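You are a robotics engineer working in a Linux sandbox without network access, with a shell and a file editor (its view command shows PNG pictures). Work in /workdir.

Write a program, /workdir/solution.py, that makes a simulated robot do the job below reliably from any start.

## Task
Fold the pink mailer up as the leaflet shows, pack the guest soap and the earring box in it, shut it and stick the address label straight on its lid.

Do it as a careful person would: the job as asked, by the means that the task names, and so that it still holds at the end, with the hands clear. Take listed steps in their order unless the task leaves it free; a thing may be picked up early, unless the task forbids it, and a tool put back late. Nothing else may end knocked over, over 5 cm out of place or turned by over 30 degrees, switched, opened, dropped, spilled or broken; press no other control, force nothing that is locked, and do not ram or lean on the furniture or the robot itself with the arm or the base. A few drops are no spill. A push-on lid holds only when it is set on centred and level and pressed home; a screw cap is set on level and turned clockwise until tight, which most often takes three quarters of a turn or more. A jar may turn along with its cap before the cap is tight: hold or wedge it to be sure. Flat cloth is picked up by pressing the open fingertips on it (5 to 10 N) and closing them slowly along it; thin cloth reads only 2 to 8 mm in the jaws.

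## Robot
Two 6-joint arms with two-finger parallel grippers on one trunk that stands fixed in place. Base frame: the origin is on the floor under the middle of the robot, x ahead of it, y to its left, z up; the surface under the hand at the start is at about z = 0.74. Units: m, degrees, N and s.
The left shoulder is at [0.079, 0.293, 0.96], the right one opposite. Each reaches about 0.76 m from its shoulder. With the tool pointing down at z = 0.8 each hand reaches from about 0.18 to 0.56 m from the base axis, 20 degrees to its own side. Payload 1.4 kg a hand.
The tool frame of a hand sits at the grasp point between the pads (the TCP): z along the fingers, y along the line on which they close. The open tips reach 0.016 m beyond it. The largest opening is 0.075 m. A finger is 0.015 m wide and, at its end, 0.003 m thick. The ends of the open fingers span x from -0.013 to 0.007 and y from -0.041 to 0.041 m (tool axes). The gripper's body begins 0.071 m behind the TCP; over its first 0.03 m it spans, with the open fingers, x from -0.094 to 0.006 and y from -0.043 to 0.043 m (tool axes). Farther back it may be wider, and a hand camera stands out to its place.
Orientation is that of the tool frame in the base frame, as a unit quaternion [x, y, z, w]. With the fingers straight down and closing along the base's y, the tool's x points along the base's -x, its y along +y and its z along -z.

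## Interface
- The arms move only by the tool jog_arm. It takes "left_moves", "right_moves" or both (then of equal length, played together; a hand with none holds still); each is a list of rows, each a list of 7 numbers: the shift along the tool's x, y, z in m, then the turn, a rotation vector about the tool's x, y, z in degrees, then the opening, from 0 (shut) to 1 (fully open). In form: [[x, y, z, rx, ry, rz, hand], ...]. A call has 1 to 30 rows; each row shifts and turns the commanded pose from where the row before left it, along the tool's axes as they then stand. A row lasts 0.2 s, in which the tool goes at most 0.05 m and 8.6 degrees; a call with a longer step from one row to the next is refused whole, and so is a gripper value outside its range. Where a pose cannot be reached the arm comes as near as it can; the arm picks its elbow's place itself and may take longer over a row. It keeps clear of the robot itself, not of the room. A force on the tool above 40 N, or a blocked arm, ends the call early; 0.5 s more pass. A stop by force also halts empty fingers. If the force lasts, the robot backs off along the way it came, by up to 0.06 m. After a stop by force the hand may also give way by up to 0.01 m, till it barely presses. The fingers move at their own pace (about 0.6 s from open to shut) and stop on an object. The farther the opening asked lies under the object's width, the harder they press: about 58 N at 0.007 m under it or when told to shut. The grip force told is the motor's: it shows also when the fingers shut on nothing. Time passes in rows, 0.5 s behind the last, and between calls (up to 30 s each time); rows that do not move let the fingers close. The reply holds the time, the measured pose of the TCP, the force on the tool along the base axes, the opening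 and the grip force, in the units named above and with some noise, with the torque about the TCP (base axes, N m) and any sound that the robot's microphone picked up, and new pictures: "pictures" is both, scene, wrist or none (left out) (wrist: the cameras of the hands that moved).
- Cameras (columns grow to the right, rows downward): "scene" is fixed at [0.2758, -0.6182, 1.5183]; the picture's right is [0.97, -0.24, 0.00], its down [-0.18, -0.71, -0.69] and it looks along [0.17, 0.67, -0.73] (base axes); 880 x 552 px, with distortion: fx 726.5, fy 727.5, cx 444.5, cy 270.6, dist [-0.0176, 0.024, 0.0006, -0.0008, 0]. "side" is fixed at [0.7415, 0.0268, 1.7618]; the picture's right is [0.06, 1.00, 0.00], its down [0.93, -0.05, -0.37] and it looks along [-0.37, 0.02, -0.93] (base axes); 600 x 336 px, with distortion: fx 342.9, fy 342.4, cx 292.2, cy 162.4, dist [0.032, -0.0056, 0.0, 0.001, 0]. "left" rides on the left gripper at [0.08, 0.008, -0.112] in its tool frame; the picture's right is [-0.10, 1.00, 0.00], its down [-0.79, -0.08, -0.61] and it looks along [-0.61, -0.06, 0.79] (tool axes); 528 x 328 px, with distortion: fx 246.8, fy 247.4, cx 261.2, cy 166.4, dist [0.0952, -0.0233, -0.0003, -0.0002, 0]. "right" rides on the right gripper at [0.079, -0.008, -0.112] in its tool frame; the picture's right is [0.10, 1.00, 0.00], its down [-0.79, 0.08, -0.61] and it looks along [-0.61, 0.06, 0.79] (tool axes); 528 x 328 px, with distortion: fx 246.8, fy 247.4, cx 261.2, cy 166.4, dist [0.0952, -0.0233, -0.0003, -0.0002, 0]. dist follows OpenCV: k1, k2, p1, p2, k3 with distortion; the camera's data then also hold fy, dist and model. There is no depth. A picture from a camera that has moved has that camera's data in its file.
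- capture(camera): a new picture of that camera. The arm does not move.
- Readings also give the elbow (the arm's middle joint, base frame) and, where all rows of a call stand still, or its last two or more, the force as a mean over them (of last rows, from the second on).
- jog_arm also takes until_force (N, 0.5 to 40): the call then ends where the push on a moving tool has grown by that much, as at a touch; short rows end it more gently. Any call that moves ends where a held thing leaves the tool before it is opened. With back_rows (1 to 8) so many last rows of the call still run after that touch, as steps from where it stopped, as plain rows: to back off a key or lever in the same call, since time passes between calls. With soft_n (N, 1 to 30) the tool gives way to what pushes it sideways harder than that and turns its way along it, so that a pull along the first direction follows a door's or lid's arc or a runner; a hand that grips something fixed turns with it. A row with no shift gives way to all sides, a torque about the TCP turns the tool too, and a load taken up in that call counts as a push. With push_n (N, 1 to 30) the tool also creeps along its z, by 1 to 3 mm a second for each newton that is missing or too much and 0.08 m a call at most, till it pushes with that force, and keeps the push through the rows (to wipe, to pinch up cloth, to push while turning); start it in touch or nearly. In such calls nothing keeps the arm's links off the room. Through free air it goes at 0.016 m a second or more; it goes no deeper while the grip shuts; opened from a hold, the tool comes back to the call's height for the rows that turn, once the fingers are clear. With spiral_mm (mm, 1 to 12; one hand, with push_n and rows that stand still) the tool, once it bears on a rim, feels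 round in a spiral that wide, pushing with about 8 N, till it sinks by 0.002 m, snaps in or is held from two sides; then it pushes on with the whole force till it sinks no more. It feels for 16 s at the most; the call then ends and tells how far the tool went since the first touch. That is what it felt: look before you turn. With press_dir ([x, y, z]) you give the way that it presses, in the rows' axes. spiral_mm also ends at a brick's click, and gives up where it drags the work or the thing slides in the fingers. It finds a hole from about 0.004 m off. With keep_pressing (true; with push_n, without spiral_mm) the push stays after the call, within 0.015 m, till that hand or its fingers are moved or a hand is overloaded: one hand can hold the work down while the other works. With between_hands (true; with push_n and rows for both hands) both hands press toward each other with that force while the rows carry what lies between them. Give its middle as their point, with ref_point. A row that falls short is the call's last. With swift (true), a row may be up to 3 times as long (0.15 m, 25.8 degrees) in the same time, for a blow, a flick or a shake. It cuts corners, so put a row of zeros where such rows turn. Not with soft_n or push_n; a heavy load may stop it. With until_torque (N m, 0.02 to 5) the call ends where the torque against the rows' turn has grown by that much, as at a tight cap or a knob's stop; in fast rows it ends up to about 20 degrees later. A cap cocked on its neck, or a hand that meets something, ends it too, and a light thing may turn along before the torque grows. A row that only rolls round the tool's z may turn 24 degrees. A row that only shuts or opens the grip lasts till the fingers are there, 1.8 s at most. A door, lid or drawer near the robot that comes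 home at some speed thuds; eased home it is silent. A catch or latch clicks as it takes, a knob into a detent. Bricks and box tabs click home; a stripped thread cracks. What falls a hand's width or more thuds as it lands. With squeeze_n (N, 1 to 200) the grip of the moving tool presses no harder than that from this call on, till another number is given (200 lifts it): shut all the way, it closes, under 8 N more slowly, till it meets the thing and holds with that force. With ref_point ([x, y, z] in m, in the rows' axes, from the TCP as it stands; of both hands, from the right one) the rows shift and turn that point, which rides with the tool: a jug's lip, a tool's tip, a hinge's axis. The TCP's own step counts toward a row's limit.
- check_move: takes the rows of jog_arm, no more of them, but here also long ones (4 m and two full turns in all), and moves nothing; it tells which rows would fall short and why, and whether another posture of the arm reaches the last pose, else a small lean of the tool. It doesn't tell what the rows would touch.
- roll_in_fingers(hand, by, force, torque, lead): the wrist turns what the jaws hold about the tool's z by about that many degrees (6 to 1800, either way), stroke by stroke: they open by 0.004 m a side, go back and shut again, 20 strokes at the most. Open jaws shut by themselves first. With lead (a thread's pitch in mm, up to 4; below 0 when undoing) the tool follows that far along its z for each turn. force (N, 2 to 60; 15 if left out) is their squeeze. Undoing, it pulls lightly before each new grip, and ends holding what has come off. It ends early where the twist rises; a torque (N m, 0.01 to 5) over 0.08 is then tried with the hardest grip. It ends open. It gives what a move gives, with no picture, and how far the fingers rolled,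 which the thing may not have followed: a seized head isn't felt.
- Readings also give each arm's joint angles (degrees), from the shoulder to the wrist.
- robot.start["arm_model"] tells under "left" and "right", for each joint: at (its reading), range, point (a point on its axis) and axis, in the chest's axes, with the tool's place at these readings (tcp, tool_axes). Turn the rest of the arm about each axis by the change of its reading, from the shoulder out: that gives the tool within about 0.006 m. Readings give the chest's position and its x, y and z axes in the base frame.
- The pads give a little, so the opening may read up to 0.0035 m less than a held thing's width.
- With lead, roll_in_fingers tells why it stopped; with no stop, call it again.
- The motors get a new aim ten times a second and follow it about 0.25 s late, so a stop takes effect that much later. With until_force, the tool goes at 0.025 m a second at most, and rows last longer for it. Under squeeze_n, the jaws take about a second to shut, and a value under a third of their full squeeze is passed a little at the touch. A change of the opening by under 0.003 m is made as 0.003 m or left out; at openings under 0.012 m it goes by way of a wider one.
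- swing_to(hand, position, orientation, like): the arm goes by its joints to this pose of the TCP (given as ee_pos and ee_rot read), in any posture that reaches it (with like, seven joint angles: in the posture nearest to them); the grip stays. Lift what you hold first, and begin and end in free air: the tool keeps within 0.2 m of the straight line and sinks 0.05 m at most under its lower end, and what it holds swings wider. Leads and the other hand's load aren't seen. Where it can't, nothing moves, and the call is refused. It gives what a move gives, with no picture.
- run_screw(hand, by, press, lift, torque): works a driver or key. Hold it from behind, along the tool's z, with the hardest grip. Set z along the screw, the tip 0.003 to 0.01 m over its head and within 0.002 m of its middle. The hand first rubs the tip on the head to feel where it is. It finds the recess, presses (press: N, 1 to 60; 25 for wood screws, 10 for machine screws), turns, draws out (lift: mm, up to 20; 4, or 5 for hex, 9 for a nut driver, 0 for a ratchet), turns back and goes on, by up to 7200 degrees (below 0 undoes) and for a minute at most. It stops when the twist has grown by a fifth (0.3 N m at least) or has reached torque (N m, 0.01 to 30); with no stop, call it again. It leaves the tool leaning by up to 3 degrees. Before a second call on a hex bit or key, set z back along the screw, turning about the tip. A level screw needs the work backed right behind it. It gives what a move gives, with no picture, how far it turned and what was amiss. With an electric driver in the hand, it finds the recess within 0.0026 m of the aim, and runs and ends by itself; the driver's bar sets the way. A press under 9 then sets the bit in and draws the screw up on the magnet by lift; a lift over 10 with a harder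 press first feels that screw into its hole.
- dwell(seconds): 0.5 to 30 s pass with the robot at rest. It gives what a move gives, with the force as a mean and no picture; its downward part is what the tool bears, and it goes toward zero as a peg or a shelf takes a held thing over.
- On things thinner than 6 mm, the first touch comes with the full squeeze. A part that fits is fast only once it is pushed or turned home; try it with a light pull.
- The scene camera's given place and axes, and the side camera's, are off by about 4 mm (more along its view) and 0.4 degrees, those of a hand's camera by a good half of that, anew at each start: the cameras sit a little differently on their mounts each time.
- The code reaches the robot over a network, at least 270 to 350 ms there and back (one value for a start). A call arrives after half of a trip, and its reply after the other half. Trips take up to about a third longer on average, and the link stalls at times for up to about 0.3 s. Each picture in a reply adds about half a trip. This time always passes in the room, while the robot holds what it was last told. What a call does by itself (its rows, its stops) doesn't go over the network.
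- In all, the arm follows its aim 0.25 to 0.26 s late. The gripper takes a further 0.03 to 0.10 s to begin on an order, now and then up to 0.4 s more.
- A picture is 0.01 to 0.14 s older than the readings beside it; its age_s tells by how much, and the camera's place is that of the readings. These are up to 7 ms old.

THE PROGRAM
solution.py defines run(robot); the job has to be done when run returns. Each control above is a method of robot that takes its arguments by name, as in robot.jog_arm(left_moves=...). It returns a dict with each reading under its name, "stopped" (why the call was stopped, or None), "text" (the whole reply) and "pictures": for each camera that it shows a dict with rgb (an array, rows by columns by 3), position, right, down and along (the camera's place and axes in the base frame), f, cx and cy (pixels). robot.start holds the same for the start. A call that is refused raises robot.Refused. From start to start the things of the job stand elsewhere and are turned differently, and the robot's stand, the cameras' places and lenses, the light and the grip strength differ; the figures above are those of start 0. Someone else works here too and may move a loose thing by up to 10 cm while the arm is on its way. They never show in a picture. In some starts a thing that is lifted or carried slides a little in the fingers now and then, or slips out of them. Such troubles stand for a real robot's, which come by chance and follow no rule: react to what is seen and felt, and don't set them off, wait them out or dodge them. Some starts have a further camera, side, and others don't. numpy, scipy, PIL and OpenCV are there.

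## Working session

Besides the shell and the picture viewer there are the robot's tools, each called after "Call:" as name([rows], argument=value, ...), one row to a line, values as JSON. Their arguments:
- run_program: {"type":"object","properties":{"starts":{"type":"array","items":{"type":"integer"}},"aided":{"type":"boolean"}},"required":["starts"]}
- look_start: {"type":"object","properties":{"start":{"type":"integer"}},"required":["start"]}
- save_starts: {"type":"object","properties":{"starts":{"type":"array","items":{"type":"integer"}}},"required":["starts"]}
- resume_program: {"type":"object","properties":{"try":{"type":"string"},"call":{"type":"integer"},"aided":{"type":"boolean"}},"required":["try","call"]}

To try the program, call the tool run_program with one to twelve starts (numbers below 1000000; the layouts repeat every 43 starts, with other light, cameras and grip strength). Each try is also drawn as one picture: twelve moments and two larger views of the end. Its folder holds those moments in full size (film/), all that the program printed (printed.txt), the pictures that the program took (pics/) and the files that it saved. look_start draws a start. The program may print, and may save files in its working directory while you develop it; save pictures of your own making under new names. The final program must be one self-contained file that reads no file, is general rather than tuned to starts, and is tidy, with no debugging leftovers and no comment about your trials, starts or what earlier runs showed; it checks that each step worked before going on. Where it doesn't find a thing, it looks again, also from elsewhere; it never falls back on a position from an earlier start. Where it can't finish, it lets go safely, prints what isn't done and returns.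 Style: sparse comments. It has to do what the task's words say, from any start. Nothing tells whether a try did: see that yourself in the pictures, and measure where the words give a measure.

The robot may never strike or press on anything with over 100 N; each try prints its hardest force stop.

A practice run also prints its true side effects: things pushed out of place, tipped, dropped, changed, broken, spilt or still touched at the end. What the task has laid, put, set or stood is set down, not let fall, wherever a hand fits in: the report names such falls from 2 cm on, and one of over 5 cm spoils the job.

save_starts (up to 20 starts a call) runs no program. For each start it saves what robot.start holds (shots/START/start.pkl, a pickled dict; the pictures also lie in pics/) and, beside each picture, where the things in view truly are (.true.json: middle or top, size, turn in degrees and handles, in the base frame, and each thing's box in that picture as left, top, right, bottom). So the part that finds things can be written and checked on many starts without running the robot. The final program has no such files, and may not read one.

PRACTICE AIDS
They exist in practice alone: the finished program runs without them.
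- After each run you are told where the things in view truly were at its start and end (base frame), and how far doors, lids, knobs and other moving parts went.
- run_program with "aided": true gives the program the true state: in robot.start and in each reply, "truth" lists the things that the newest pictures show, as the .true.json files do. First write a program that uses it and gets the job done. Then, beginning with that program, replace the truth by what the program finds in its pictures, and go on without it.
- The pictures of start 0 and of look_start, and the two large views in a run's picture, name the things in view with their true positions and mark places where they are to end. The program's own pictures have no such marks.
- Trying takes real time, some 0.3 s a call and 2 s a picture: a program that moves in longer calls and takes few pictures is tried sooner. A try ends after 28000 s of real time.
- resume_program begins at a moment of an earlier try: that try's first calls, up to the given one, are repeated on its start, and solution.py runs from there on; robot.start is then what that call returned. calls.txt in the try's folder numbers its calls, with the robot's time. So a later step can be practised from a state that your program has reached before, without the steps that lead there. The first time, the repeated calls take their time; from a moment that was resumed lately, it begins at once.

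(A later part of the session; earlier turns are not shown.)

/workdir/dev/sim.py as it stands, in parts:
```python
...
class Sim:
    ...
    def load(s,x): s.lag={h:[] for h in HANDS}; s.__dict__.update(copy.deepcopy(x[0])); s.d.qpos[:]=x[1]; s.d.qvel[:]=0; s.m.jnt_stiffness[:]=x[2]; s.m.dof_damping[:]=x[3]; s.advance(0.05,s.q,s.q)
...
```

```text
truly, parts that move: pink mailer left inner wall turns from 90 (shut) to 0 (open) degrees: -0 at the start, -0 to 111 on the way, 97.1 at the end; pink mailer left wall top turns from 90 (shut) to 0 (open) degrees: -0 at the start, -0.1 to 99 on the way, 82.2 at the end; pink mailer left front ear turns from 90 (shut) to 0 (open) degrees: -0 at the start, -35.9 to 172 on the way, 89.5 at the end; pink mailer left outer wall turns from 90 (shut) to 0 (open) degrees: -0 at the start, -0 to 90.4 on the way, 89.6 at the end; pink mailer right front ear turns from 90 (shut) to 0 (open) degrees: -0 at the start, -35.9 to 172 on the way, 89.5 at the end; pink mailer right outer wall turns from 90 (shut) to 0 (open) degrees: -0 at the start, -0 to 90.4 on the way, 89.6 at the end; pink mailer right wall top turns from 90 (shut) to 0 (open) degrees: -0 at the start, -0.1 to 99.2 on the way, 93.4 at the end; pink mailer right inner wall turns from 90 (shut) to 0 (open) degrees: -0 at the start, -0 to 109.5 on the way, 85.9 at the end

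start 186: the program ran to its end; ended at 326 s after 95 calls; force stops 4, the hardest at 56 N; side effects: none; picture: runs/059_start186/film.png
truly, at the start (base frame, m): pink mailer middle [0.297, -0.007, 0.741], turned -126.0 degrees; guest soap middle [0.485, 0.228, 0.749], turned -101.0 degrees; pink mailer inside top [0.3, -0.009, 0.743], turned -126.0 degrees; earring box middle [0.32, 0.229, 0.749], turned 180.0 degrees; address label middle [0.365, -0.405, 0.815], turned -56.0 degrees; pink mailer right back ear middle [0.295, -0.145, 0.741], turned to 0.0 degrees (shut 90.0, open 0.0); pink mailer left front ear middle [0.299, 0.131, 0.741], turned to -0.0 degrees (shut 90.0, open 0.0); pink mailer right lid wing middle [0.366, -0.187, 0.741], turned to 0.0 degrees (shut 90.0, open 0.0); pink mailer back wall middle [0.363, -0.056, 0.741], turned to -0.0 degrees (shut 90.0, open 0.0); pink mailer right outer wall middle [0.223, -0.107, 0.741], turned to -0.0 degrees (shut 90.0, open 0.0); pink mailer right wall top middle [0.203, -0.134, 0.741], turned to -0.0 degrees (shut 90.0, open 0.0); pink mailer left outer wall middle [0.37, 0.093, 0.741], turned to -0.0 degrees (shut 90.0, open 0.0); pink mailer left wall top middle [0.39, 0.12, 0.741], turned to -0.0 degrees (shut 90.0, open 0.0); pink mailer lid middle [0.428, -0.103, 0.741], turned to -0.0 degrees (shut 90.0, open 0.0); pink mailer left inner wall middle [0.41, 0.147, 0.741], turned to -0.0 degrees (shut 90.0, open 0.0); pink mailer right inner wall middle [0.184, -0.161, 0.741], turned to -0.0 degrees (shut 90.0, open 0.0)
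truly, at the end (base frame, m): pink mailer middle [0.352, -0.034, 0.76], turned -94.0 degrees; guest soap middle [0.485, 0.228, 0.749], turned -101.0 degrees; pink mailer inside top [0.357, -0.034, 0.76], turned -94.0 degrees; earring box middle [0.39, 0.336, 0.749], turned 161.0 degrees; address label middle [0.365, -0.405, 0.815], turned -56.0 degrees; pink mailer left inner wall middle [0.383, 0.139, 0.811], turned to 1.1 degrees (shut 90.0, open 0.0); pink mailer right inner wall middle [0.341, -0.224, 0.763], turned to 0.0 degrees (shut 90.0, open 0.0); pink mailer left wall top middle [0.375, 0.113, 0.793], turned to 1.0 degrees (shut 90.0, open 0.0); pink mailer right front ear middle [0.327, -0.121, 0.803], turned to 93.0 degrees (shut 90.0, open 0.0); pink mailer right wall top middle [0.343, -0.191, 0.762], turned to -0.0 degrees (shut 90.0, open 0.0); pink mailer left front ear middle [0.339, 0.058, 0.802], turned to 89.9 degrees (shut 90.0, open 0.0); pink mailer right outer wall middle [0.345, -0.157, 0.761], turned to 1.1 degrees (shut 90.0, open 0.0); pink mailer left outer wall middle [0.366, 0.085, 0.776], turned to 33.3 degrees (shut 90.0, open 0.0); label feeder middle [0.407, -0.377, 0.777], turned -56.0 degrees; pink mailer right back ear middle [0.422, -0.128, 0.766], turned to 90.1 degrees (shut 90.0, open 0.0); pink mailer front wall middle [0.311, -0.031, 0.809], turned to 81.6 degrees (shut 90.0, open 0.0)
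truly, parts that move: pink mailer right back ear turns from 90 (shut) to 0 (open) degrees: 0 at the start, 0 to 172 on the way, 90.1 at the end; pink mailer left front ear turns from 90 (shut) to 0 (open) degrees: -0 at the start, -25.5 to 172 on the way, 89.9 at the end; pink mailer right lid wing turns from 90 (shut) to 0 (open) degrees: 0 at the start, 0 to 0.1 on the way, 0 at the end; pink mailer back wall turns from 90 (shut) to 0 (open) degrees: -0 at the start, -0 to 60.1 on the way, 23.8 at the end; pink mailer right outer wall turns from 90 (shut) to 0 (open) degrees: -0 at the start, -0 to 4 on the way, 1.1 at the end; pink mailer right wall top turns from 90 (shut) to 0 (open) degrees: -0 at the start, -0 to -0 on the way, -0 at the end; pink mailer left outer wall turns from 90 (shut) to 0 (open) degrees: -0 at the start, -0 to 72.6 on the way, 33.3 at the end; pink mailer left wall top turns from 90 (shut) to 0 (open) degrees: -0 at the start, -0.1 to 7.7 on the way, 1 at the end

start 187: the program ran to its end; ended at 917 s after 289 calls; force stops 1, the hardest at 40 N; side effects: none; picture: runs/059_start187/film.png
truly, at the start (base frame, m): pink mailer middle [0.446, -0.047, 0.741], turned -40.0 degrees; guest soap middle [0.41, 0.249, 0.749], turned -5.0 degrees; pink mailer inside top [0.449, -0.044, 0.743], turned -40.0 degrees; earring box middle [0.302, 0.231, 0.749], turned 81.0 degrees; address label middle [0.31, -0.46, 0.815], turned -62.0 degrees; pink mailer left inner wall middle [0.299, 0.075, 0.741], turned to -0.0 degrees (shut 90.0, open 0.0); pink mailer left wall top middle [0.325, 0.054, 0.741], turned to -0.0 degrees (shut 90.0, open 0.0); pink mailer front wall middle [0.394, -0.11, 0.741], turned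 to 0.0 degrees (shut 90.0, open 0.0); pink mailer left back ear middle [0.411, 0.087, 0.741], turned to 0.0 degrees (shut 90.0, open 0.0); pink mailer left outer wall middle [0.351, 0.032, 0.741], turned to -0.0 degrees (shut 90.0, open 0.0); pink mailer left front ear middle [0.308, -0.037, 0.741], turned to -0.0 degrees (shut 90.0, open 0.0); pink mailer left lid wing middle [0.469, 0.145, 0.741], turned to 0.0 degrees (shut 90.0, open 0.0); pink mailer right front ear middle [0.481, -0.181, 0.741], turned to -0.0 degrees (shut 90.0, open 0.0); pink mailer back wall middle [0.499, 0.016, 0.741], turned to -0.0 degrees (shut 90.0, open 0.0); pink mailer right outer wall middle [0.542, -0.126, 0.741], turned to -0.0 degrees (shut 90.0, open 0.0); pink mailer lid middle [0.55, 0.078, 0.741], turned to -0.0 degrees (shut 90.0, open 0.0)
truly, at the end (base frame, m): pink mailer middle [0.431, 0.017, 0.741], turned -26.0 degrees; guest soap middle [0.393, 0.026, 0.752], turned 65.0 degrees; pink mailer inside top [0.433, 0.02, 0.743], turned -26.0 degrees; earring box middle [0.448, -0.002, 0.752], turned -116.0 degrees; address label middle [0.31, -0.46, 0.815], turned -62.0 degrees; pink mailer left wall top middle [0.35, 0.056, 0.803], turned to 82.3 degrees (shut 90.0, open 0.0); pink mailer left back ear middle [0.362, 0.081, 0.77], turned to 89.5 degrees (shut 90.0, open 0.0); pink mailer left lid wing middle [0.362, 0.051, 0.778], turned to 101.3 degrees (shut 90.0, open 0.0); pink mailer left outer wall middle [0.347, 0.057, 0.772], turned to 89.6 degrees (shut 90.0, open 0.0); pink mailer left inner wall middle [0.353, 0.054, 0.774], turned to 96.9 degrees (shut 90.0, open 0.0); pink mailer front wall middle [0.409, -0.03, 0.772], turned to 89.2 degrees (shut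 90.0, open 0.0); pink mailer tuck flap middle [0.41, -0.027, 0.771], turned to 88.1 degrees (shut 90.0, open 0.0); pink mailer back wall middle [0.453, 0.063, 0.772], turned to 91.2 degrees (shut 90.0, open 0.0); pink mailer lid middle [0.431, 0.017, 0.8], turned to 91.5 degrees (shut 90.0, open 0.0); pink mailer left front ear middle [0.337, 0.029, 0.771], turned to 89.6 degrees (shut 90.0, open 0.0); pink mailer right wall top middle [0.513, -0.022, 0.802], turned to 93.3 degrees (shut 90.0, open 0.0)
truly, parts that move: pink mailer left inner wall turns from 90 (shut) to 0 (open) degrees: -0 at the start, -0 to 110 on the way, 96.9 at the end; pink mailer left wall top turns from 90 (shut) to 0 (open) degrees: -0 at the start, -0.1 to 99 on the way, 82.3 at the end; pink mailer front wall turns from 90 (shut) to 0 (open) degrees: 0 at the start, 0 to 145.7 on the way, 89.2 at the end; pink mailer left back ear turns from 90 (shut) to 0 (open) degrees: 0 at the start, 0 to 172 on the way, 89.5 at the end; pink mailer left outer wall turns from 90 (shut) to 0 (open) degrees: -0 at the start, -0 to 90.4 on the way, 89.6 at the end; pink mailer left front ear turns from 90 (shut) to 0 (open) degrees: -0 at the start, -26.1 to 172 on the way, 89.6 at the end; pink mailer left lid wing turns from 90 (shut) to 0 (open) degrees: 0 at the start, -2.5 to 172 on the way, 101.3 at the end; pink mailer right front ear turns from 90 (shut) to 0 (open) degrees: -0 at the start, -26.1 to 172 on the way, 89.4 at the end

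start 188: the program ran to its end; ended at 664 s after 216 calls; force stops 2, the hardest at 40 N; side effects: none; picture: runs/059_start188/film.png
truly, at the start (base frame, m): pink mailer middle [0.402, -0.146, 0.741], turned -65.0 degrees; guest soap middle [0.253, 0.086, 0.749], turned 37.0 degrees; pink mailer inside top [0.406, -0.144, 0.743], turned -65.0 degrees; earring box middle [0.35, 0.159, 0.749], turned -101.0 degrees; address label middle [0.356, -0.455, 0.815], turned -99.0 degrees; pink mailer left inner wall middle [0.321, 0.027, 0.741], turned to -0.0 degrees (shut 90.0, open 0.0); pink mailer front wall middle [0.329, -0.181, 0.741], turned to 0.0 degrees (shut 90.0, open 0.0); pink mailer left wall top middle [0.335, -0.003, 0.741], turned to -0.0 degrees (shut 90.0, open 0.0); pink mailer right front ear middle [0.378, -0.282, 0.741], turned to -0.0 degrees (shut 90.0, open 0.0); pink mailer left outer wall middle [0.349, -0.033, 0.741], turned to -0.0 degrees (shut 90.0, open 0.0); pink mailer left front ear middle [0.281, -0.078, 0.741], turned to -0.0 degrees (shut 90.0, open 0.0); pink mailer right outer wall middle [0.455, -0.258, 0.741], turned to -0.0 degrees (shut 90.0, open 0.0); pink mailer left back ear middle [0.427, -0.009, 0.741], turned to 0.0 degrees (shut 90.0, open 0.0); pink mailer right wall top middle [0.47, -0.288, 0.741], turned to -0.0 degrees (shut 90.0, open 0.0); pink mailer right inner wall middle [0.484, -0.318, 0.741], turned to -0.0 degrees (shut 90.0, open 0.0); label feeder middle [0.406, -0.463, 0.777], turned -99.0 degrees
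truly, at the end (base frame, m): pink mailer middle [0.496, -0.053, 0.741], turned -104.0 degrees; guest soap middle [0.51, -0.016, 0.752], turned -14.0 degrees; pink mailer inside top [0.5, -0.053, 0.743], turned -104.0 degrees; earring box middle [0.493, -0.078, 0.752], turned -105.0 degrees; address label middle [0.356, -0.455, 0.815], turned -99.0 degrees; pink mailer right lid wing middle [0.518, -0.165, 0.852], turned to 0.0 degrees (shut 90.0, open 0.0); pink mailer right wall top middle [0.474, -0.14, 0.803], turned to 81.6 degrees (shut 90.0, open 0.0); pink mailer left lid wing middle [0.568, 0.037, 0.852], turned to 0.9 degrees (shut 90.0, open 0.0); pink mailer left wall top middle [0.518, 0.035, 0.803], turned to 80.9 degrees (shut 90.0, open 0.0); pink mailer left front ear middle [0.49, 0.042, 0.771], turned to 89.5 degrees (shut 90.0, open 0.0); pink mailer tuck flap middle [0.522, -0.059, 0.921], turned to 43.6 degrees (shut 90.0, open 0.0); pink mailer right outer wall middle [0.474, -0.143, 0.772], turned to 89.6 degrees (shut 90.0, open 0.0); pink mailer right front ear middle [0.446, -0.133, 0.771], turned to 89.5 degrees (shut 90.0, open 0.0); pink mailer right inner wall middle [0.475, -0.136, 0.774], turned to 97.6 degrees (shut 90.0, open 0.0); pink mailer left outer wall middle [0.519, 0.038, 0.772], turned to 89.6 degrees (shut 90.0, open 0.0); pink mailer left inner wall middle [0.517, 0.031, 0.774], turned to 98.3 degrees (shut 90.0, open 0.0)
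truly, parts that move: pink mailer left inner wall turns from 90 (shut) to 0 (open) degrees: -0 at the start, -0 to 112 on the way, 98.3 at the end; pink mailer front wall turns from 90 (shut) to 0 (open) degrees: 0 at the start, 0 to 148.8 on the way, 89.5 at the end; pink mailer left wall top turns from 90 (shut) to 0 (open) degrees: -0 at the start, -0 to 95.4 on the way, 80.9 at the end; pink mailer right front ear turns from 90 (shut) to 0 (open) degrees: -0 at the start, -35.8 to 172 on the way, 89.5 at the end; pink mailer left outer wall turns from 90 (shut) to 0 (open) degrees: -0 at the start, -0 to 90.4 on the way, 89.6 at the end; pink mailer left front ear turns from 90 (shut) to 0 (open) degrees: -0 at the start, -35.8 to 172 on the way, 89.5 at the end; pink mailer right outer wall turns from 90 (shut) to 0 (open) degrees: -0 at the start, -0 to 90.5 on the way, 89.6 at the end; pink mailer left back ear turns from 90 (shut) to 0 (open) degrees: 0 at the start, 0 to 172 on the way, 89.5 at the end

start 189: the program ran to its end; ended at 804 s after 250 calls; force stops 0; side effects: none; picture: runs/059_start189/film.png
truly, at the start (base frame, m): pink mailer middle [0.469, 0.063, 0.741], turned -134.0 degrees; guest soap middle [0.614, 0.309, 0.749], turned -136.0 degrees; pink mailer inside top [0.472, 0.06, 0.743], turned -134.0 degrees; earring box middle [0.38, 0.311, 0.749], turned 144.0 degrees; address label middle [0.422, -0.276, 0.815], turned -107.0 degrees; pink mailer right inner wall middle [0.336, -0.074, 0.741], turned to -0.0 degrees (shut 90.0, open 0.0); pink mailer right wall top middle [0.359, -0.05, 0.741], turned to -0.0 degrees (shut 90.0, open 0.0); pink mailer right front ear middle [0.333, 0.038, 0.741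], turned to -0.0 degrees (shut 90.0, open 0.0); pink mailer right outer wall middle [0.383, -0.026, 0.741], turned to -0.0 degrees (shut 90.0, open 0.0); pink mailer front wall middle [0.411, 0.12, 0.741], turned to 0.0 degrees (shut 90.0, open 0.0); pink mailer left front ear middle [0.49, 0.199, 0.741], turned to -0.0 degrees (shut 90.0, open 0.0); pink mailer right back ear middle [0.448, -0.074, 0.741], turned to 0.0 degrees (shut 90.0, open 0.0); pink mailer left outer wall middle [0.556, 0.151, 0.741], turned to -0.0 degrees (shut 90.0, open 0.0); pink mailer left wall top middle [0.58, 0.176, 0.741], turned to -0.0 degrees (shut 90.0, open 0.0); pink mailer right lid wing middle [0.513, -0.126, 0.741], turned to 0.0 degrees (shut 90.0, open 0.0); pink mailer back wall middle [0.528, 0.005, 0.741], turned to -0.0 degrees (shut 90.0, open 0.0)
truly, at the end (base frame, m): pink mailer middle [0.45, -0.015, 0.741], turned -77.0 degrees; guest soap middle [0.44, 0.021, 0.752], turned -165.0 degrees; pink mailer inside top [0.454, -0.014, 0.743], turned -77.0 degrees; earring box middle [0.454, -0.038, 0.752], turned -166.0 degrees; address label middle [0.456, -0.032, 0.802], turned -76.0 degrees; pink mailer left wall top middle [0.429, 0.072, 0.803], turned to 79.5 degrees (shut 90.0, open 0.0); pink mailer left outer wall middle [0.429, 0.076, 0.772], turned to 89.6 degrees (shut 90.0, open 0.0); pink mailer right wall top middle [0.471, -0.103, 0.802], turned to 93.7 degrees (shut 90.0, open 0.0); pink mailer left inner wall middle [0.43, 0.069, 0.774], turned to 99.8 degrees (shut 90.0, open 0.0); pink mailer left front ear middle [0.401, 0.065, 0.771], turned to 89.6 degrees (shut 90.0, open 0.0); pink mailer left lid wing middle [0.434, 0.06, 0.778], turned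 to 101.3 degrees (shut 90.0, open 0.0); pink mailer left back ear middle [0.457, 0.079, 0.77], turned to 89.5 degrees (shut 90.0, open 0.0); label feeder middle [0.47, -0.291, 0.777], turned -107.0 degrees; pink mailer right outer wall middle [0.472, -0.106, 0.772], turned to 89.6 degrees (shut 90.0, open 0.0); pink mailer right lid wing middle [0.469, -0.09, 0.778], turned to 103.1 degrees (shut 90.0, open 0.0); pink mailer right inner wall middle [0.47, -0.099, 0.772], turned to 85.6 degrees (shut 90.0, open 0.0)
truly, parts that move: pink mailer right inner wall turns from 90 (shut) to 0 (open) degrees: -0 at the start, -0 to 111.5 on the way, 85.6 at the end; pink mailer right wall top turns from 90 (shut) to 0 (open) degrees: -0 at the start, -0 to 99.1 on the way, 93.7 at the end; pink mailer right front ear turns from 90 (shut) to 0 (open) degrees: -0 at the start, -7.5 to 172 on the way, 89.6 at the end; pink mailer right outer wall turns from 90 (shut) to 0 (open) degrees: -0 at the start, -0 to 90.4 on the way, 89.6 at the end; pink mailer front wall turns from 90 (shut) to 0 (open) degrees: 0 at the start, 0 to 138.5 on the way, 89.3 at the end; pink mailer left front ear turns from 90 (shut) to 0 (open) degrees: -0 at the start, -7.5 to 172 on the way, 89.6 at the end; pink mailer right back ear turns from 90 (shut) to 0 (open) degrees: 0 at the start, 0 to 172 on the way, 89.5 at the end; pink mailer left outer wall turns from 90 (shut) to 0 (open) degrees: -0 at the start, -0.1 to 90.4 on the way, 89.6 at the end

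start 190: the program ran to its end; ended at 832 s after 276 calls; force stops 1, the hardest at 51 N; side effects: none; picture: runs/059_start190/film.png
truly, at the start (base frame, m): pink mailer middle [0.361, -0.016, 0.741], turned -96.0 degrees; guest soap middle [0.591, 0.206, 0.749], turned 6.0 degrees; pink mailer inside top [0.365, -0.017, 0.743], turned -96.0 degrees; earring box middle [0.331, 0.255, 0.749], turned -107.0 degrees; address label middle [0.414, -0.447, 0.815], turned -123.0 degrees; pink mailer left front ear middle [0.293, 0.104, 0.741], turned to -0.0 degrees (shut 90.0, open 0.0); pink mailer left outer wall middle [0.374, 0.107, 0.741], turned to -0.0 degrees (shut 90.0, open 0.0); pink mailer left wall top middle [0.378, 0.141, 0.741], turned to -0.0 degrees (shut 90.0, open 0.0); pink mailer left inner wall middle [0.381, 0.174, 0.741], turned to -0.0 degrees (shut 90.0, open 0.0); pink mailer right outer wall middle [0.348, -0.14, 0.741], turned to -0.0 degrees (shut 90.0, open 0.0); pink mailer right front ear middle [0.269, -0.12, 0.741], turned to -0.0 degrees (shut 90.0, open 0.0); pink mailer right wall top middle [0.344, -0.173, 0.741], turned to -0.0 degrees (shut 90.0, open 0.0); pink mailer front wall middle [0.28, -0.008, 0.741], turned to 0.0 degrees (shut 90.0, open 0.0); pink mailer right inner wall middle [0.341, -0.206, 0.741], turned to -0.0 degrees (shut 90.0, open 0.0); pink mailer left back ear middle [0.453, 0.087, 0.741], turned to 0.0 degrees (shut 90.0, open 0.0); pink mailer right back ear middle [0.429, -0.137, 0.741], turned to 0.0 degrees (shut 90.0, open 0.0)
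truly, at the end (base frame, m): pink mailer middle [0.454, 0.015, 0.741], turned -74.0 degrees; guest soap middle [0.44, 0.046, 0.752], turned 17.0 degrees; pink mailer inside top [0.458, 0.016, 0.743], turned -74.0 degrees; earring box middle [0.454, -0.017, 0.752], turned -74.0 degrees; address label middle [0.455, -0.005, 0.802], turned -75.0 degrees; pink mailer left wall top middle [0.43, 0.102, 0.803], turned to 82.0 degrees (shut 90.0, open 0.0); pink mailer right wall top middle [0.478, -0.072, 0.802], turned to 93.5 degrees (shut 90.0, open 0.0); pink mailer left outer wall middle [0.429, 0.105, 0.772], turned to 89.6 degrees (shut 90.0, open 0.0); pink mailer left front ear middle [0.401, 0.094, 0.771], turned to 89.5 degrees (shut 90.0, open 0.0); pink mailer right front ear middle [0.45, -0.08, 0.771], turned to 89.6 degrees (shut 90.0, open 0.0); pink mailer left inner wall middle [0.431, 0.098, 0.774], turned to 97.3 degrees (shut 90.0, open 0.0); pink mailer left lid wing middle [0.434, 0.09, 0.778], turned to 101.1 degrees (shut 90.0, open 0.0); pink mailer left back ear middle [0.457, 0.109, 0.77], turned to 89.5 degrees (shut 90.0, open 0.0); pink mailer right outer wall middle [0.479, -0.075, 0.772], turned to 89.6 degrees (shut 90.0, open 0.0); pink mailer right lid wing middle [0.476, -0.059, 0.778], turned to 103.0 degrees (shut 90.0, open 0.0); pink mailer right inner wall middle [0.477, -0.068, 0.772], turned to 85.8 degrees (shut 90.0, open 0.0)
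truly, parts that move: pink mailer left front ear turns from 90 (shut) to 0 (open) degrees: -0 at the start, -29.6 to 172 on the way, 89.5 at the end; pink mailer left outer wall turns from 90 (shut) to 0 (open) degrees: -0 at the start, -0 to 90.4 on the way, 89.6 at the end; pink mailer left wall top turns from 90 (shut) to 0 (open) degrees: -0 at the start, -0.1 to 99 on the way, 82 at the end; pink mailer left inner wall turns from 90 (shut) to 0 (open) degrees: -0 at the start, -0 to 111 on the way, 97.3 at the end; pink mailer right outer wall turns from 90 (shut) to 0 (open) degrees: -0 at the start, -0 to 90.5 on the way, 89.6 at the end; pink mailer right front ear turns from 90 (shut) to 0 (open) degrees: -0 at the start, -29.6 to 172 on the way, 89.6 at the end; pink mailer right wall top turns from 90 (shut) to 0 (open) degrees: -0 at the start, -0 to 99 on the way, 93.5 at the end; pink mailer front wall turns from 90 (shut) to 0 (open) degrees: 0 at the start, 0 to 147.4 on the way, 89.3 at the end

start 191: the program ran to its end; ended at 813 s after 251 calls; force stops 0; side effects: none; picture: runs/059_start191/film.png
truly, at the start (base frame, m): pink mailer middle [0.544, 0.05, 0.741], turned 102.0 degrees; guest soap middle [0.362, 0.349, 0.749], turned -109.0 degrees; pink mailer inside top [0.54, 0.049, 0.743], turned 102.0 degrees; earring box middle [0.579, 0.352, 0.749], turned 69.0 degrees; address label middle [0.528, -0.346, 0.815], turned -56.0 degrees; pink mailer right back ear middle [0.442, 0.143, 0.741], turned to 0.0 degrees (shut 90.0, open 0.0); pink mailer right lid wing middle [0.363, 0.118, 0.741], turned to 0.0 degrees (shut 90.0, open 0.0); pink mailer right inner wall middle [0.504, 0.236, 0.741], turned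 to -0.0 degrees (shut 90.0, open 0.0); pink mailer right wall top middle [0.511, 0.204, 0.741], turned to -0.0 degrees (shut 90.0, open 0.0); pink mailer right outer wall middle [0.518, 0.171, 0.741], turned to -0.0 degrees (shut 90.0, open 0.0); pink mailer tuck flap middle [0.31, 0.0, 0.741], turned to -0.0 degrees (shut 90.0, open 0.0); pink mailer lid middle [0.385, 0.016, 0.741], turned to -0.0 degrees (shut 90.0, open 0.0); pink mailer left lid wing middle [0.407, -0.086, 0.741], turned to 0.0 degrees (shut 90.0, open 0.0); pink mailer back wall middle [0.464, 0.033, 0.741], turned to -0.0 degrees (shut 90.0, open 0.0); pink mailer right front ear middle [0.599, 0.177, 0.741], turned to -0.0 degrees (shut 90.0, open 0.0); pink mailer left back ear middle [0.489, -0.077, 0.741], turned to 0.0 degrees (shut 90.0, open 0.0)
truly, at the end (base frame, m): pink mailer middle [0.507, 0.005, 0.741], turned -91.0 degrees; guest soap middle [0.508, 0.039, 0.752], turned -180.0 degrees; pink mailer inside top [0.511, 0.005, 0.743], turned -91.0 degrees; earring box middle [0.509, -0.024, 0.752], turned 89.0 degrees; address label middle [0.51, -0.011, 0.802], turned -90.0 degrees; pink mailer right wall top middle [0.506, -0.085, 0.803], turned to 85.0 degrees (shut 90.0, open 0.0); pink mailer left wall top middle [0.508, 0.095, 0.803], turned to 81.9 degrees (shut 90.0, open 0.0); pink mailer right front ear middle [0.476, -0.085, 0.771], turned to 89.4 degrees (shut 90.0, open 0.0); pink mailer left front ear middle [0.479, 0.096, 0.771], turned to 89.5 degrees (shut 90.0, open 0.0); pink mailer right outer wall middle [0.506, -0.088, 0.772], turned to 89.6 degrees (shut 90.0, open 0.0); pink mailer left outer wall middle [0.508, 0.099, 0.772], turned to 89.6 degrees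 (shut 90.0, open 0.0); pink mailer right inner wall middle [0.506, -0.081, 0.773], turned to 94.3 degrees (shut 90.0, open 0.0); pink mailer left inner wall middle [0.508, 0.092, 0.774], turned to 97.3 degrees (shut 90.0, open 0.0); pink mailer right lid wing middle [0.507, -0.072, 0.778], turned to 103.0 degrees (shut 90.0, open 0.0); pink mailer left lid wing middle [0.509, 0.083, 0.778], turned to 101.4 degrees (shut 90.0, open 0.0); pink mailer right back ear middle [0.534, -0.085, 0.77], turned to 89.5 degrees (shut 90.0, open 0.0)
truly, parts that move: pink mailer right back ear turns from 90 (shut) to 0 (open) degrees: 0 at the start, 0 to 172 on the way, 89.5 at the end; pink mailer right lid wing turns from 90 (shut) to 0 (open) degrees: 0 at the start, -0.4 to 172 on the way, 103 at the end; pink mailer right inner wall turns from 90 (shut) to 0 (open) degrees: -0 at the start, -0 to 110.4 on the way, 94.3 at the end; pink mailer right wall top turns from 90 (shut) to 0 (open) degrees: -0 at the start, -0 to 98.8 on the way, 85 at the end; pink mailer right outer wall turns from 90 (shut) to 0 (open) degrees: -0 at the start, -0 to 90.4 on the way, 89.6 at the end; pink mailer tuck flap turns from 90 (shut) to 0 (open) degrees: -0 at the start, -0 to 115.5 on the way, 88.1 at the end; pink mailer lid turns from 90 (shut) to 0 (open) degrees: -0 at the start, -2.7 to 91.5 on the way, 91.5 at the end; pink mailer left lid wing turns from 90 (shut) to 0 (open) degrees: 0 at the start, -0.2 to 172 on the way, 101.4 at the end

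start 192: the program ran to its end; ended at 832 s after 261 calls; force stops 0; side effects: order label is still touched; picture: runs/059_start192/film.png
truly, at the start (base frame, m): pink mailer middle [0.438, 0.045, 0.741], turned -86.0 degrees; guest soap middle [0.679, 0.219, 0.749], turned 51.0 degrees; pink mailer inside top [0.442, 0.046, 0.743], turned -86.0 degrees; earring box middle [0.375, 0.306, 0.749], turned -77.0 degrees; address label middle [0.61, -0.24, 0.815], turned -64.0 degrees; pink mailer left front ear middle [0.349, 0.152, 0.741], turned to -0.0 degrees (shut 90.0, open 0.0); pink mailer left wall top middle [0.426, 0.203, 0.741], turned to -0.0 degrees (shut 90.0, open 0.0); pink mailer left inner wall middle [0.424, 0.236, 0.741], turned to -0.0 degrees (shut 90.0, open 0.0); pink mailer left outer wall middle [0.429, 0.169, 0.741], turned to -0.0 degrees (shut 90.0, open 0.0); pink mailer right front ear middle [0.365, -0.073, 0.741], turned to -0.0 degrees (shut 90.0, open 0.0); pink mailer front wall middle [0.356, 0.039, 0.741], turned to 0.0 degrees (shut 90.0, open 0.0); pink mailer left back ear middle [0.51, 0.163, 0.741], turned to 0.0 degrees (shut 90.0, open 0.0); pink mailer right outer wall middle [0.446, -0.078, 0.741], turned to -0.0 degrees (shut 90.0, open 0.0); pink mailer right wall top middle [0.449, -0.112, 0.741], turned to -0.0 degrees (shut 90.0, open 0.0); pink mailer right inner wall middle [0.451, -0.145, 0.741], turned to -0.0 degrees (shut 90.0, open 0.0); pink mailer back wall middle [0.52, 0.051, 0.741], turned to -0.0 degrees (shut 90.0, open 0.0)
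truly, at the end (base frame, m): pink mailer middle [0.501, -0.008, 0.741], turned -97.0 degrees; guest soap middle [0.502, 0.03, 0.752], turned -5.0 degrees; earring box middle [0.498, -0.03, 0.752], turned -96.0 degrees; address label middle [0.423, -0.208, 0.899], turned 88.0 degrees; pink mailer right wall top middle [0.49, -0.098, 0.802], turned to 93.3 degrees (shut 90.0, open 0.0); pink mailer left wall top middle [0.512, 0.081, 0.803], turned to 80.8 degrees (shut 90.0, open 0.0); pink mailer left front ear middle [0.483, 0.085, 0.771], turned to 89.6 degrees (shut 90.0, open 0.0); pink mailer right outer wall middle [0.49, -0.101, 0.772], turned to 89.6 degrees (shut 90.0, open 0.0); pink mailer right inner wall middle [0.49, -0.094, 0.772], turned to 86.0 degrees (shut 90.0, open 0.0); pink mailer right lid wing middle [0.493, -0.085, 0.779], turned to 103.0 degrees (shut 90.0, open 0.0); pink mailer left outer wall middle [0.512, 0.085, 0.772], turned to 89.6 degrees (shut 90.0, open 0.0); pink mailer left inner wall middle [0.511, 0.078, 0.774], turned to 98.5 degrees (shut 90.0, open 0.0); pink mailer left lid wing middle [0.512, 0.069, 0.779], turned to 101.3 degrees (shut 90.0, open 0.0); pink mailer right back ear middle [0.518, -0.101, 0.77], turned to 89.5 degrees (shut 90.0, open 0.0); pink mailer left back ear middle [0.54, 0.078, 0.77], turned to 89.5 degrees (shut 90.0, open 0.0); pink mailer lid middle [0.501, -0.008, 0.8], turned to 91.5 degrees (shut 90.0, open 0.0)
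truly, parts that move: pink mailer left front ear turns from 90 (shut) to 0 (open) degrees: -0 at the start, -26.9 to 172 on the way, 89.6 at the end; pink mailer left wall top turns from 90 (shut) to 0 (open) degrees: -0 at the start, -0.1 to 98.5 on the way, 80.8 at the end; pink mailer left inner wall turns from 90 (shut) to 0 (open) degrees: -0 at the start, -0 to 111.2 on the way, 98.5 at the end; pink mailer left outer wall turns from 90 (shut) to 0 (open) degrees: -0 at the start, -0 to 90.5 on the way, 89.6 at the end; pink mailer right front ear turns from 90 (shut) to 0 (open) degrees: -0 at the start, -26.9 to 172 on the way, 89.4 at the end; pink mailer front wall turns from 90 (shut) to 0 (open) degrees: 0 at the start, 0 to 146 on the way, 89.4 at the end; pink mailer left back ear turns from 90 (shut) to 0 (open) degrees: 0 at the start, 0 to 172 on the way, 89.5 at the end; pink mailer right outer wall turns from 90 (shut) to 0 (open) degrees: -0 at the start, -0 to 90.5 on the way, 89.6 at the end

start 193: the program ran to its end; ended at 702 s after 236 calls; force stops 0; side effects: none; picture: runs/059_start193/film.png
truly, at the start (base frame, m): pink mailer middle [0.468, -0.017, 0.741], turned 65.0 degrees; guest soap middle [0.475, 0.299, 0.749], turned -138.0 degrees; pink mailer inside top [0.464, -0.015, 0.743], turned 65.0 degrees; earring box middle [0.362, 0.304, 0.749], turned -103.0 degrees; address label middle [0.596, -0.431, 0.815], turned -76.0 degrees; pink mailer left back ear middle [0.348, -0.086, 0.741], turned to 0.0 degrees (shut 90.0, open 0.0); pink mailer left lid wing middle [0.277, -0.044, 0.741], turned to 0.0 degrees (shut 90.0, open 0.0); pink mailer left wall top middle [0.402, -0.16, 0.741], turned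 to -0.0 degrees (shut 90.0, open 0.0); pink mailer left inner wall middle [0.388, -0.19, 0.741], turned to -0.0 degrees (shut 90.0, open 0.0); pink mailer left outer wall middle [0.416, -0.13, 0.741], turned to -0.0 degrees (shut 90.0, open 0.0); pink mailer back wall middle [0.393, 0.017, 0.741], turned to -0.0 degrees (shut 90.0, open 0.0); pink mailer right lid wing middle [0.364, 0.146, 0.741], turned to 0.0 degrees (shut 90.0, open 0.0); pink mailer tuck flap middle [0.25, 0.083, 0.741], turned to -0.0 degrees (shut 90.0, open 0.0); pink mailer lid middle [0.32, 0.051, 0.741], turned to -0.0 degrees (shut 90.0, open 0.0); pink mailer left front ear middle [0.494, -0.153, 0.741], turned to -0.0 degrees (shut 90.0, open 0.0); pink mailer right back ear middle [0.442, 0.119, 0.741], turned to 0.0 degrees (shut 90.0, open 0.0)
truly, at the end (base frame, m): pink mailer middle [0.49, -0.034, 0.741], turned -96.0 degrees; guest soap middle [0.486, 0.001, 0.752], turned 175.0 degrees; pink mailer inside top [0.494, -0.034, 0.743], turned -96.0 degrees; earring box middle [0.48, -0.063, 0.752], turned -98.0 degrees; address label middle [0.596, -0.431, 0.815], turned -76.0 degrees; pink mailer right lid wing middle [0.528, -0.142, 0.852], turned to 0.0 degrees (shut 90.0, open 0.0); pink mailer right wall top middle [0.481, -0.123, 0.803], turned to 80.7 degrees (shut 90.0, open 0.0); pink mailer left lid wing middle [0.549, 0.065, 0.852], turned to -0.1 degrees (shut 90.0, open 0.0); pink mailer left wall top middle [0.499, 0.056, 0.803], turned to 82.4 degrees (shut 90.0, open 0.0); pink mailer right front ear middle [0.452, -0.12, 0.771], turned to 89.5 degrees (shut 90.0, open 0.0); pink mailer right outer wall middle [0.48, -0.127, 0.772], turned to 89.6 degrees (shut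 90.0, open 0.0); pink mailer tuck flap middle [0.521, -0.037, 0.924], turned to 32.8 degrees (shut 90.0, open 0.0); pink mailer left front ear middle [0.47, 0.059, 0.771], turned to 89.4 degrees (shut 90.0, open 0.0); pink mailer right inner wall middle [0.481, -0.12, 0.774], turned to 98.5 degrees (shut 90.0, open 0.0); pink mailer left outer wall middle [0.499, 0.059, 0.772], turned to 89.6 degrees (shut 90.0, open 0.0); pink mailer right back ear middle [0.509, -0.126, 0.77], turned to 89.5 degrees (shut 90.0, open 0.0)
truly, parts that move: pink mailer left back ear turns from 90 (shut) to 0 (open) degrees: 0 at the start, 0 to 172 on the way, 89.5 at the end; pink mailer left lid wing turns from 90 (shut) to 0 (open) degrees: 0 at the start, -0.1 to 2.1 on the way, -0.1 at the end; pink mailer left wall top turns from 90 (shut) to 0 (open) degrees: -0 at the start, -0 to 98.2 on the way, 82.4 at the end; pink mailer left inner wall turns from 90 (shut) to 0 (open) degrees: -0 at the start, -0 to 109.8 on the way, 96.9 at the end; pink mailer left outer wall turns from 90 (shut) to 0 (open) degrees: -0 at the start, -0 to 90.4 on the way, 89.6 at the end; pink mailer back wall turns from 90 (shut) to 0 (open) degrees: -0 at the start, -0 to 92.7 on the way, 90.8 at the end; pink mailer right lid wing turns from 90 (shut) to 0 (open) degrees: 0 at the start, 0 to 0.1 on the way, 0 at the end; pink mailer tuck flap turns from 90 (shut) to 0 (open) degrees: -0 at the start, -0 to 65.7 on the way, 32.8 at the end

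start 194: the program ran to its end; ended at 733 s after 223 calls; force stops 0; side effects: none; picture: runs/059_start194/film.png
truly, at the start (base frame, m): pink mailer middle [0.379, 0.215, 0.741], turned -107.0 degrees; guest soap middle [0.428, 0.495, 0.749], turned 147.0 degrees; pink mailer inside top [0.383, 0.214, 0.743], turned -107.0 degrees; earring box middle [0.252, 0.423, 0.749], turned -30.0 degrees; address label middle [0.513, -0.212, 0.815], turned -98.0 degrees; pink mailer left front ear middle [0.335, 0.346, 0.741], turned to -0.0 degrees (shut 90.0, open 0.0); pink mailer right inner wall middle [0.324, 0.033, 0.741], turned to -0.0 degrees (shut 90.0, open 0.0); pink mailer right wall top middle [0.333, 0.064, 0.741], turned to -0.0 degrees (shut 90.0, open 0.0); pink mailer right outer wall middle [0.343, 0.097, 0.741], turned to -0.0 degrees (shut 90.0, open 0.0); pink mailer front wall middle [0.301, 0.239, 0.741], turned to 0.0 degrees (shut 90.0, open 0.0); pink mailer right front ear middle [0.269, 0.131, 0.741], turned to -0.0 degrees (shut 90.0, open 0.0); pink mailer left outer wall middle [0.415, 0.334, 0.741], turned to -0.0 degrees (shut 90.0, open 0.0); pink mailer left wall top middle [0.425, 0.366, 0.741], turned to -0.0 degrees (shut 90.0, open 0.0); pink mailer left inner wall middle [0.435, 0.398, 0.741], turned to -0.0 degrees (shut 90.0, open 0.0); pink mailer right back ear middle [0.423, 0.084, 0.741], turned to 0.0 degrees (shut 90.0, open 0.0); pink mailer left back ear middle [0.489, 0.299, 0.741], turned to 0.0 degrees (shut 90.0, open 0.0)
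truly, at the end (base frame, m): pink mailer middle [0.454, 0.043, 0.741], turned -90.0 degrees; guest soap middle [0.452, 0.079, 0.752], turned -178.0 degrees; earring box middle [0.453, 0.015, 0.752], turned -91.0 degrees; address label middle [0.456, 0.026, 0.802], turned -89.0 degrees; pink mailer right wall top middle [0.455, -0.048, 0.802], turned to 93.7 degrees (shut 90.0, open 0.0); pink mailer left wall top middle [0.453, 0.133, 0.803], turned to 81.9 degrees (shut 90.0, open 0.0); pink mailer right front ear middle [0.425, -0.048, 0.771], turned to 89.5 degrees (shut 90.0, open 0.0); pink mailer left front ear middle [0.424, 0.132, 0.771], turned to 89.5 degrees (shut 90.0, open 0.0); pink mailer right outer wall middle [0.455, -0.051, 0.772], turned to 89.6 degrees (shut 90.0, open 0.0); pink mailer right inner wall middle [0.455, -0.044, 0.772], turned to 85.7 degrees (shut 90.0, open 0.0); pink mailer right lid wing middle [0.456, -0.034, 0.778], turned to 103.1 degrees (shut 90.0, open 0.0); pink mailer left outer wall middle [0.453, 0.136, 0.772], turned to 89.6 degrees (shut 90.0, open 0.0); pink mailer left inner wall middle [0.453, 0.129, 0.774], turned to 97.4 degrees (shut 90.0, open 0.0); pink mailer left lid wing middle [0.455, 0.12, 0.778], turned to 101.2 degrees (shut 90.0, open 0.0); pink mailer left back ear middle [0.482, 0.133, 0.77], turned to 89.5 degrees (shut 90.0, open 0.0); pink mailer lid middle [0.454, 0.043, 0.8], turned to 91.5 degrees (shut 90.0, open 0.0)
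truly, parts that move: pink mailer left front ear turns from 90 (shut) to 0 (open) degrees: -0 at the start, -19.9 to 172 on the way, 89.5 at the end; pink mailer right inner wall turns from 90 (shut) to 0 (open) degrees: -0 at the start, -0 to 110.6 on the way, 85.7 at the end; pink mailer right wall top turns from 90 (shut) to 0 (open) degrees: -0 at the start, -0 to 98.9 on the way, 93.7 at the end; pink mailer right outer wall turns from 90 (shut) to 0 (open) degrees: -0 at the start, -0 to 90.5 on the way, 89.6 at the end; pink mailer front wall turns from 90 (shut) to 0 (open) degrees: 0 at the start, 0 to 143.5 on the way, 89.3 at the end; pink mailer right front ear turns from 90 (shut) to 0 (open) degrees: -0 at the start, -19.9 to 172 on the way, 89.5 at the end; pink mailer left outer wall turns from 90 (shut) to 0 (open) degrees: -0 at the start, -0 to 90.4 on the way, 89.6 at the end; pink mailer left wall top turns from 90 (shut) to 0 (open) degrees: -0 at the start, -0.1 to 98.1 on the way, 81.9 at the end
```

```bash
cd /workdir
for d in runs/059_*; do echo "== ${d:9} $(grep -E '^wall' $d/log.txt) $(grep -E 'label fit' $d/log.txt | tail -1)"; grep -E "TROUBLE|FAILED|Error" $d/log.txt | cut -c1-150 | uniq -c | head -6; done
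```

```text
== start183 wall 1390    label fit [-1.5  2.9  1.6] true [-6.5  3.8 -0. ]
      1 TROUBLE the front wall did not come up ['fold_front:427']
      1 TROUBLE stopped in row 28 (right hand): the force on the tool passed its limit at 40 N (the readings are from after th ['fold_front_ear:475', 'run:255
== start184 wall 217 
      1 TROUBLE stopped in row 5 (right hand): the force on the tool passed its limit at 41 N (the readings are from after the ['bring_blank:1086', 'slide:104
      1 TROUBLE stopped in row 6 (right hand): the force on the tool passed its limit at 41 N (the readings are from after the ['bring_blank:1086', 'slide:104
      1 TROUBLE stopped in row 3 (right hand): the force on the tool passed its limit at 50 N (the readings are from after the ['bring_blank:1086', 'slide:104
      1 TROUBLE stopped in row 3 (right hand): the force on the tool passed its limit at 44 N (the readings are from after the ['bring_blank:1086', 'slide:104
      1 TROUBLE stopped in row 3 (right hand): the force on the tool passed its limit at 42 N (the readings are from after the ['bring_blank:1086', 'slide:104
      1 TROUBLE stopped in row 3 (right hand): the force on the tool passed its limit at 47 N (the readings are from after the ['bring_blank:1086', 'slide:104
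== start185 wall 1212    label fit [-3.2  1.7  0.7] true [-3.6  3.7  1.6]
      1 TROUBLE the front wall did not come up ['fold_front:427']
      1 TROUBLE the label is not where it was ['apply_label:1328', 'take_label:1268']
== start186 wall 460 
      1 TROUBLE stopped in row 16 (right hand): the force on the tool passed its limit at 56 N (the readings are from after th ['crease_side:453', 'run:255', 
      1 TROUBLE stopped in row 17 (right hand): the force on the tool passed its limit at 55 N (the readings are from after th ['crease_side:453', 'run:255', 
      1 TROUBLE stopped in row 17 (right hand): the force on the tool passed its limit at 47 N (the readings are from after th ['crease_side:453', 'run:255', 
      1 TROUBLE stopped in row 17 (right hand): the force on the tool passed its limit at 40 N (the readings are from after th ['crease_side:453', 'run:255', 
      1 TROUBLE crease side failed: stopped in row 17 (right hand): the force on the tool passed its limit at 40 N (the readin ['make_creases:1189', 'crease:1
      1 ## FAILED make_creases
== start187 wall 1469    label fit None true [  79.8 -483.4  -36.2]
      1 TROUBLE stopped in row 12 (left hand): the force on the tool passed its limit at 40 N (the readings are from after the ['fold_tuck:723', 'leave:697', 
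      2 TROUBLE the label is not where it was ['apply_label:1328', 'take_label:1268']
      1 TROUBLE apply label failed: the label is not where it was ['label:1334', 'until:1147']
      1 ## FAILED label
== start188 wall 1078 
      1 TROUBLE the front wall did not come up ['fold_front:427']
      1 TROUBLE stopped in row 4 (left hand): the force on the tool passed its limit at 40 N (the readings are from after the  ['fold_tuck:720', 'run:255', 'p
      1 TROUBLE stopped in row 6 (left hand): the force on the tool passed its limit at 40 N (the readings are from after the  ['fold_tuck:716', 'watch:242', 
      1 TROUBLE fold tuck failed: stopped in row 6 (left hand): the force on the tool passed its limit at 40 N (the readings a ['shut:1214', 'crease:1150', 'u
      1 ## FAILED shut
== start189 wall 1294    label fit [ 1.4  0.8 -0.3] true [-2.6  4.1  0.6]
== start190 wall 1363    label fit [ 0.1 -5.5  0.7] true [-1.3 -4.1 -0.6]
      1 TROUBLE the guest soap does not stay put ['bring_blank:1079', 'park:922', 'take:891']
      1 TROUBLE stopped in row 9 (left hand): the force on the tool passed its limit at 51 N (the readings are from after the  ['bring_blank:1079', 'park:929'
== start191 wall 1348    label fit [-1.1  3.7  2.5] true [-4.6  5.1  0.9]
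== start192 wall 1385 
      3 TROUBLE a pose lies beyond a joint's range ['apply_label:1329', 'lay_label:1295', 'label_pin:1250', '<genexpr>:1250']
      1 TROUBLE apply label failed: a pose lies beyond a joint's range ['label:1334', 'until:1147']
      1 ## FAILED label
== start193 wall 1168 
      1 TROUBLE fold tuck failed: it did not take ['shut:1214', 'crease:1150', 'until:1147']
      1 ## FAILED shut
== start194 wall 1223    label fit [-4.   3.2 -0.1] true [-6.3  5.1  0.5]
```

```bash
cd /workdir && grep -vE "^ +(see|find)" runs/059_start184/log.txt | sed -n 8,26p | cut -c1-140; python3 - <<'EOF'
import sys,pickle; sys.path.insert(0,'/workdir/dev')
from first import *
L=pickle.load(open('/workdir/runs/059_start184/log.pkl','rb'))
for e in [e for e in L if e.get('stopped')][:3]:
    print(e['n'],e['right_joint angles'],e['right_ee_pos'],e['right_contact_force'],e['right_elbow'])
EOF
```

```text
7 24s retreat:292 l[  30.4 -202.8  167.9] F[0 0 2] w0.0 r[ 49.1 199.1 168.4] F[1 1 1] w0.0 M(-2,-2,1) B=-0 F=0 LBE=0 LFE=-0 LWg=0 L=-0 RBE=0
## prepare 24s [396.3 -14.7] -177 237.0 [702. -42.]
8 28s slide:1034 l[-107.5  -72.8    6.8] F[ 6 -3 12] w0.0 r[ 54.9 231.6   4.1] F[ 4  0 24] w0.0 M(-2,-2,0) B=-0 F=-0 LBE=-0 LFE=-0 LI=-0 LT=
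9 30s watch:242 l[-126.5   -9.6    7.9] F[ 3 -4  1] w0.0 r[169.  168.9   4.5] F[-2  0  7] w0.4 M(1,-2,-31) B=0 F=0 LBE=0 LFE=-0 LI=-0 LT=0 L
TROUBLE stopped in row 5 (right hand): the force on the tool passed its limit at 41 N (the readings are from after the ['bring_blank:1086', 
10 33s retreat:292 l[ -90.1 -184.5  168. ] F[-1  2  1] w0.0 r[153.  138.  163.6] F[-3  3  0] w0.0 M(1,-2,-31) B=0 F=0 LBE=0 LFE=-0 LWg=0 L=-
11 35s settle:856 l[ -91.7 -184.4  167.8] F[ 1 -1  0] w0.0 r[153.1 138.  163.6] F[-4  3  1] w0.0 M(1,-2,-31) B=0 F=0 LBE=0 LFE=-0 LWg=0 L=-0
12 36s settle:856 l[ -91.9 -184.9  166.6] F[-3  3  1] w0.0 r[151.7 138.7 165.2] F[-1  0 -3] w0.0 M(1,-2,-31) B=0 F=0 LBE=0 LFE=-0 LWg=0 L=-0
13 36s look:926 M(1,-2,-31) B=0 F=0 LBE=0 LFE=-0 LWg=0 L=-0 RBE=0 RFE=0 RWg=0 T=0
14 36s look:926 M(1,-2,-31) B=0 F=0 LBE=0 LFE=-0 LWg=0 L=-0 RBE=0 RFE=0 RWg=0 T=0
15 36s look:926 M(1,-2,-31) B=0 F=0 LBE=0 LFE=-0 LWg=0 L=-0 RBE=0 RFE=0 RWg=0 T=0
16 36s look:926 M(1,-2,-31) B=0 F=0 LBE=0 LFE=-0 LWg=0 L=-0 RBE=0 RFE=0 RWg=0 T=0
17 42s slide:1034 l[-106.7  -74.2    6.1] F[ 6 -3 11] w0.0 r[ 54.9 231.5   3.1] F[ 5  0 24] w0.0 M(-1,-1,1) B=0 F=-0 LBE=0 LFE=-0 LI=-0 LT=-
18 44s watch:242 l[-125.9  -10.8    7.4] F[ 1 -4  1] w0.0 r[179.3 154.3   4. ] F[-2  0 11] w0.4 M(1,-7,-34) B=-0 F=-0 LBE=0 LFE=-0 LI=-0 LT=
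TROUBLE stopped in row 6 (right hand): the force on the tool passed its limit at 41 N (the readings are from after the ['bring_blank:1086', 
19 47s retreat:292 l[-114.3 -170.9  164.4] F[-1  0  2] w0.0 r[170.  116.8 161.8] F[-2  2  0] w0.0 M(1,-7,-34) B=0 F=-0 LFE=-0 LWg=0 L=-0 RBE
20 48s settle:856 l[-116.4 -168.9  167.1] F[ 2 -2 -1] w0.0 r[170.1 116.7 161.8] F[-2  2  0] w0.0 M(1,-7,-34) B=0 F=-0 LFE=-0 LWg=0 L=-0 RBE=
21 50s settle:856 l[-116.7 -168.7  167.4] F[ 1 -2 -2] w0.0 r[168.8 117.2 164.3] F[-1  1 -2] w0.0 M(1,-7,-34) B=0 F=-0 LFE=-0 LWg=0 L=-0 RBE=
22 50s look:926 M(1,-7,-34) B=0 F=-0 LFE=-0 LWg=0 L=-0 RBE=0 RFE=0 RW=0 RWg=0 T=-0
9 [8.7, 26.1, 0.0, 127.2, 20.6, 74.4, -81.4] [0.3748, -0.2486, 0.7598] [1.6, 0.8, 7.1] [0.195, -0.279, 1.197]
18 [8.7, 28.3, 0.0, 123.7, 22.0, 74.6, -81.8] [0.3884, -0.2475, 0.7593] [1.7, 1.6, 10.7] [0.2028, -0.278, 1.1932]
27 [8.8, 23.3, 0.0, 134.0, 8.5, 73.9, -82.0] [0.3843, -0.2454, 0.7598] [-3.2, -0.3, 20.2] [0.1832, -0.2809, 1.202]
```

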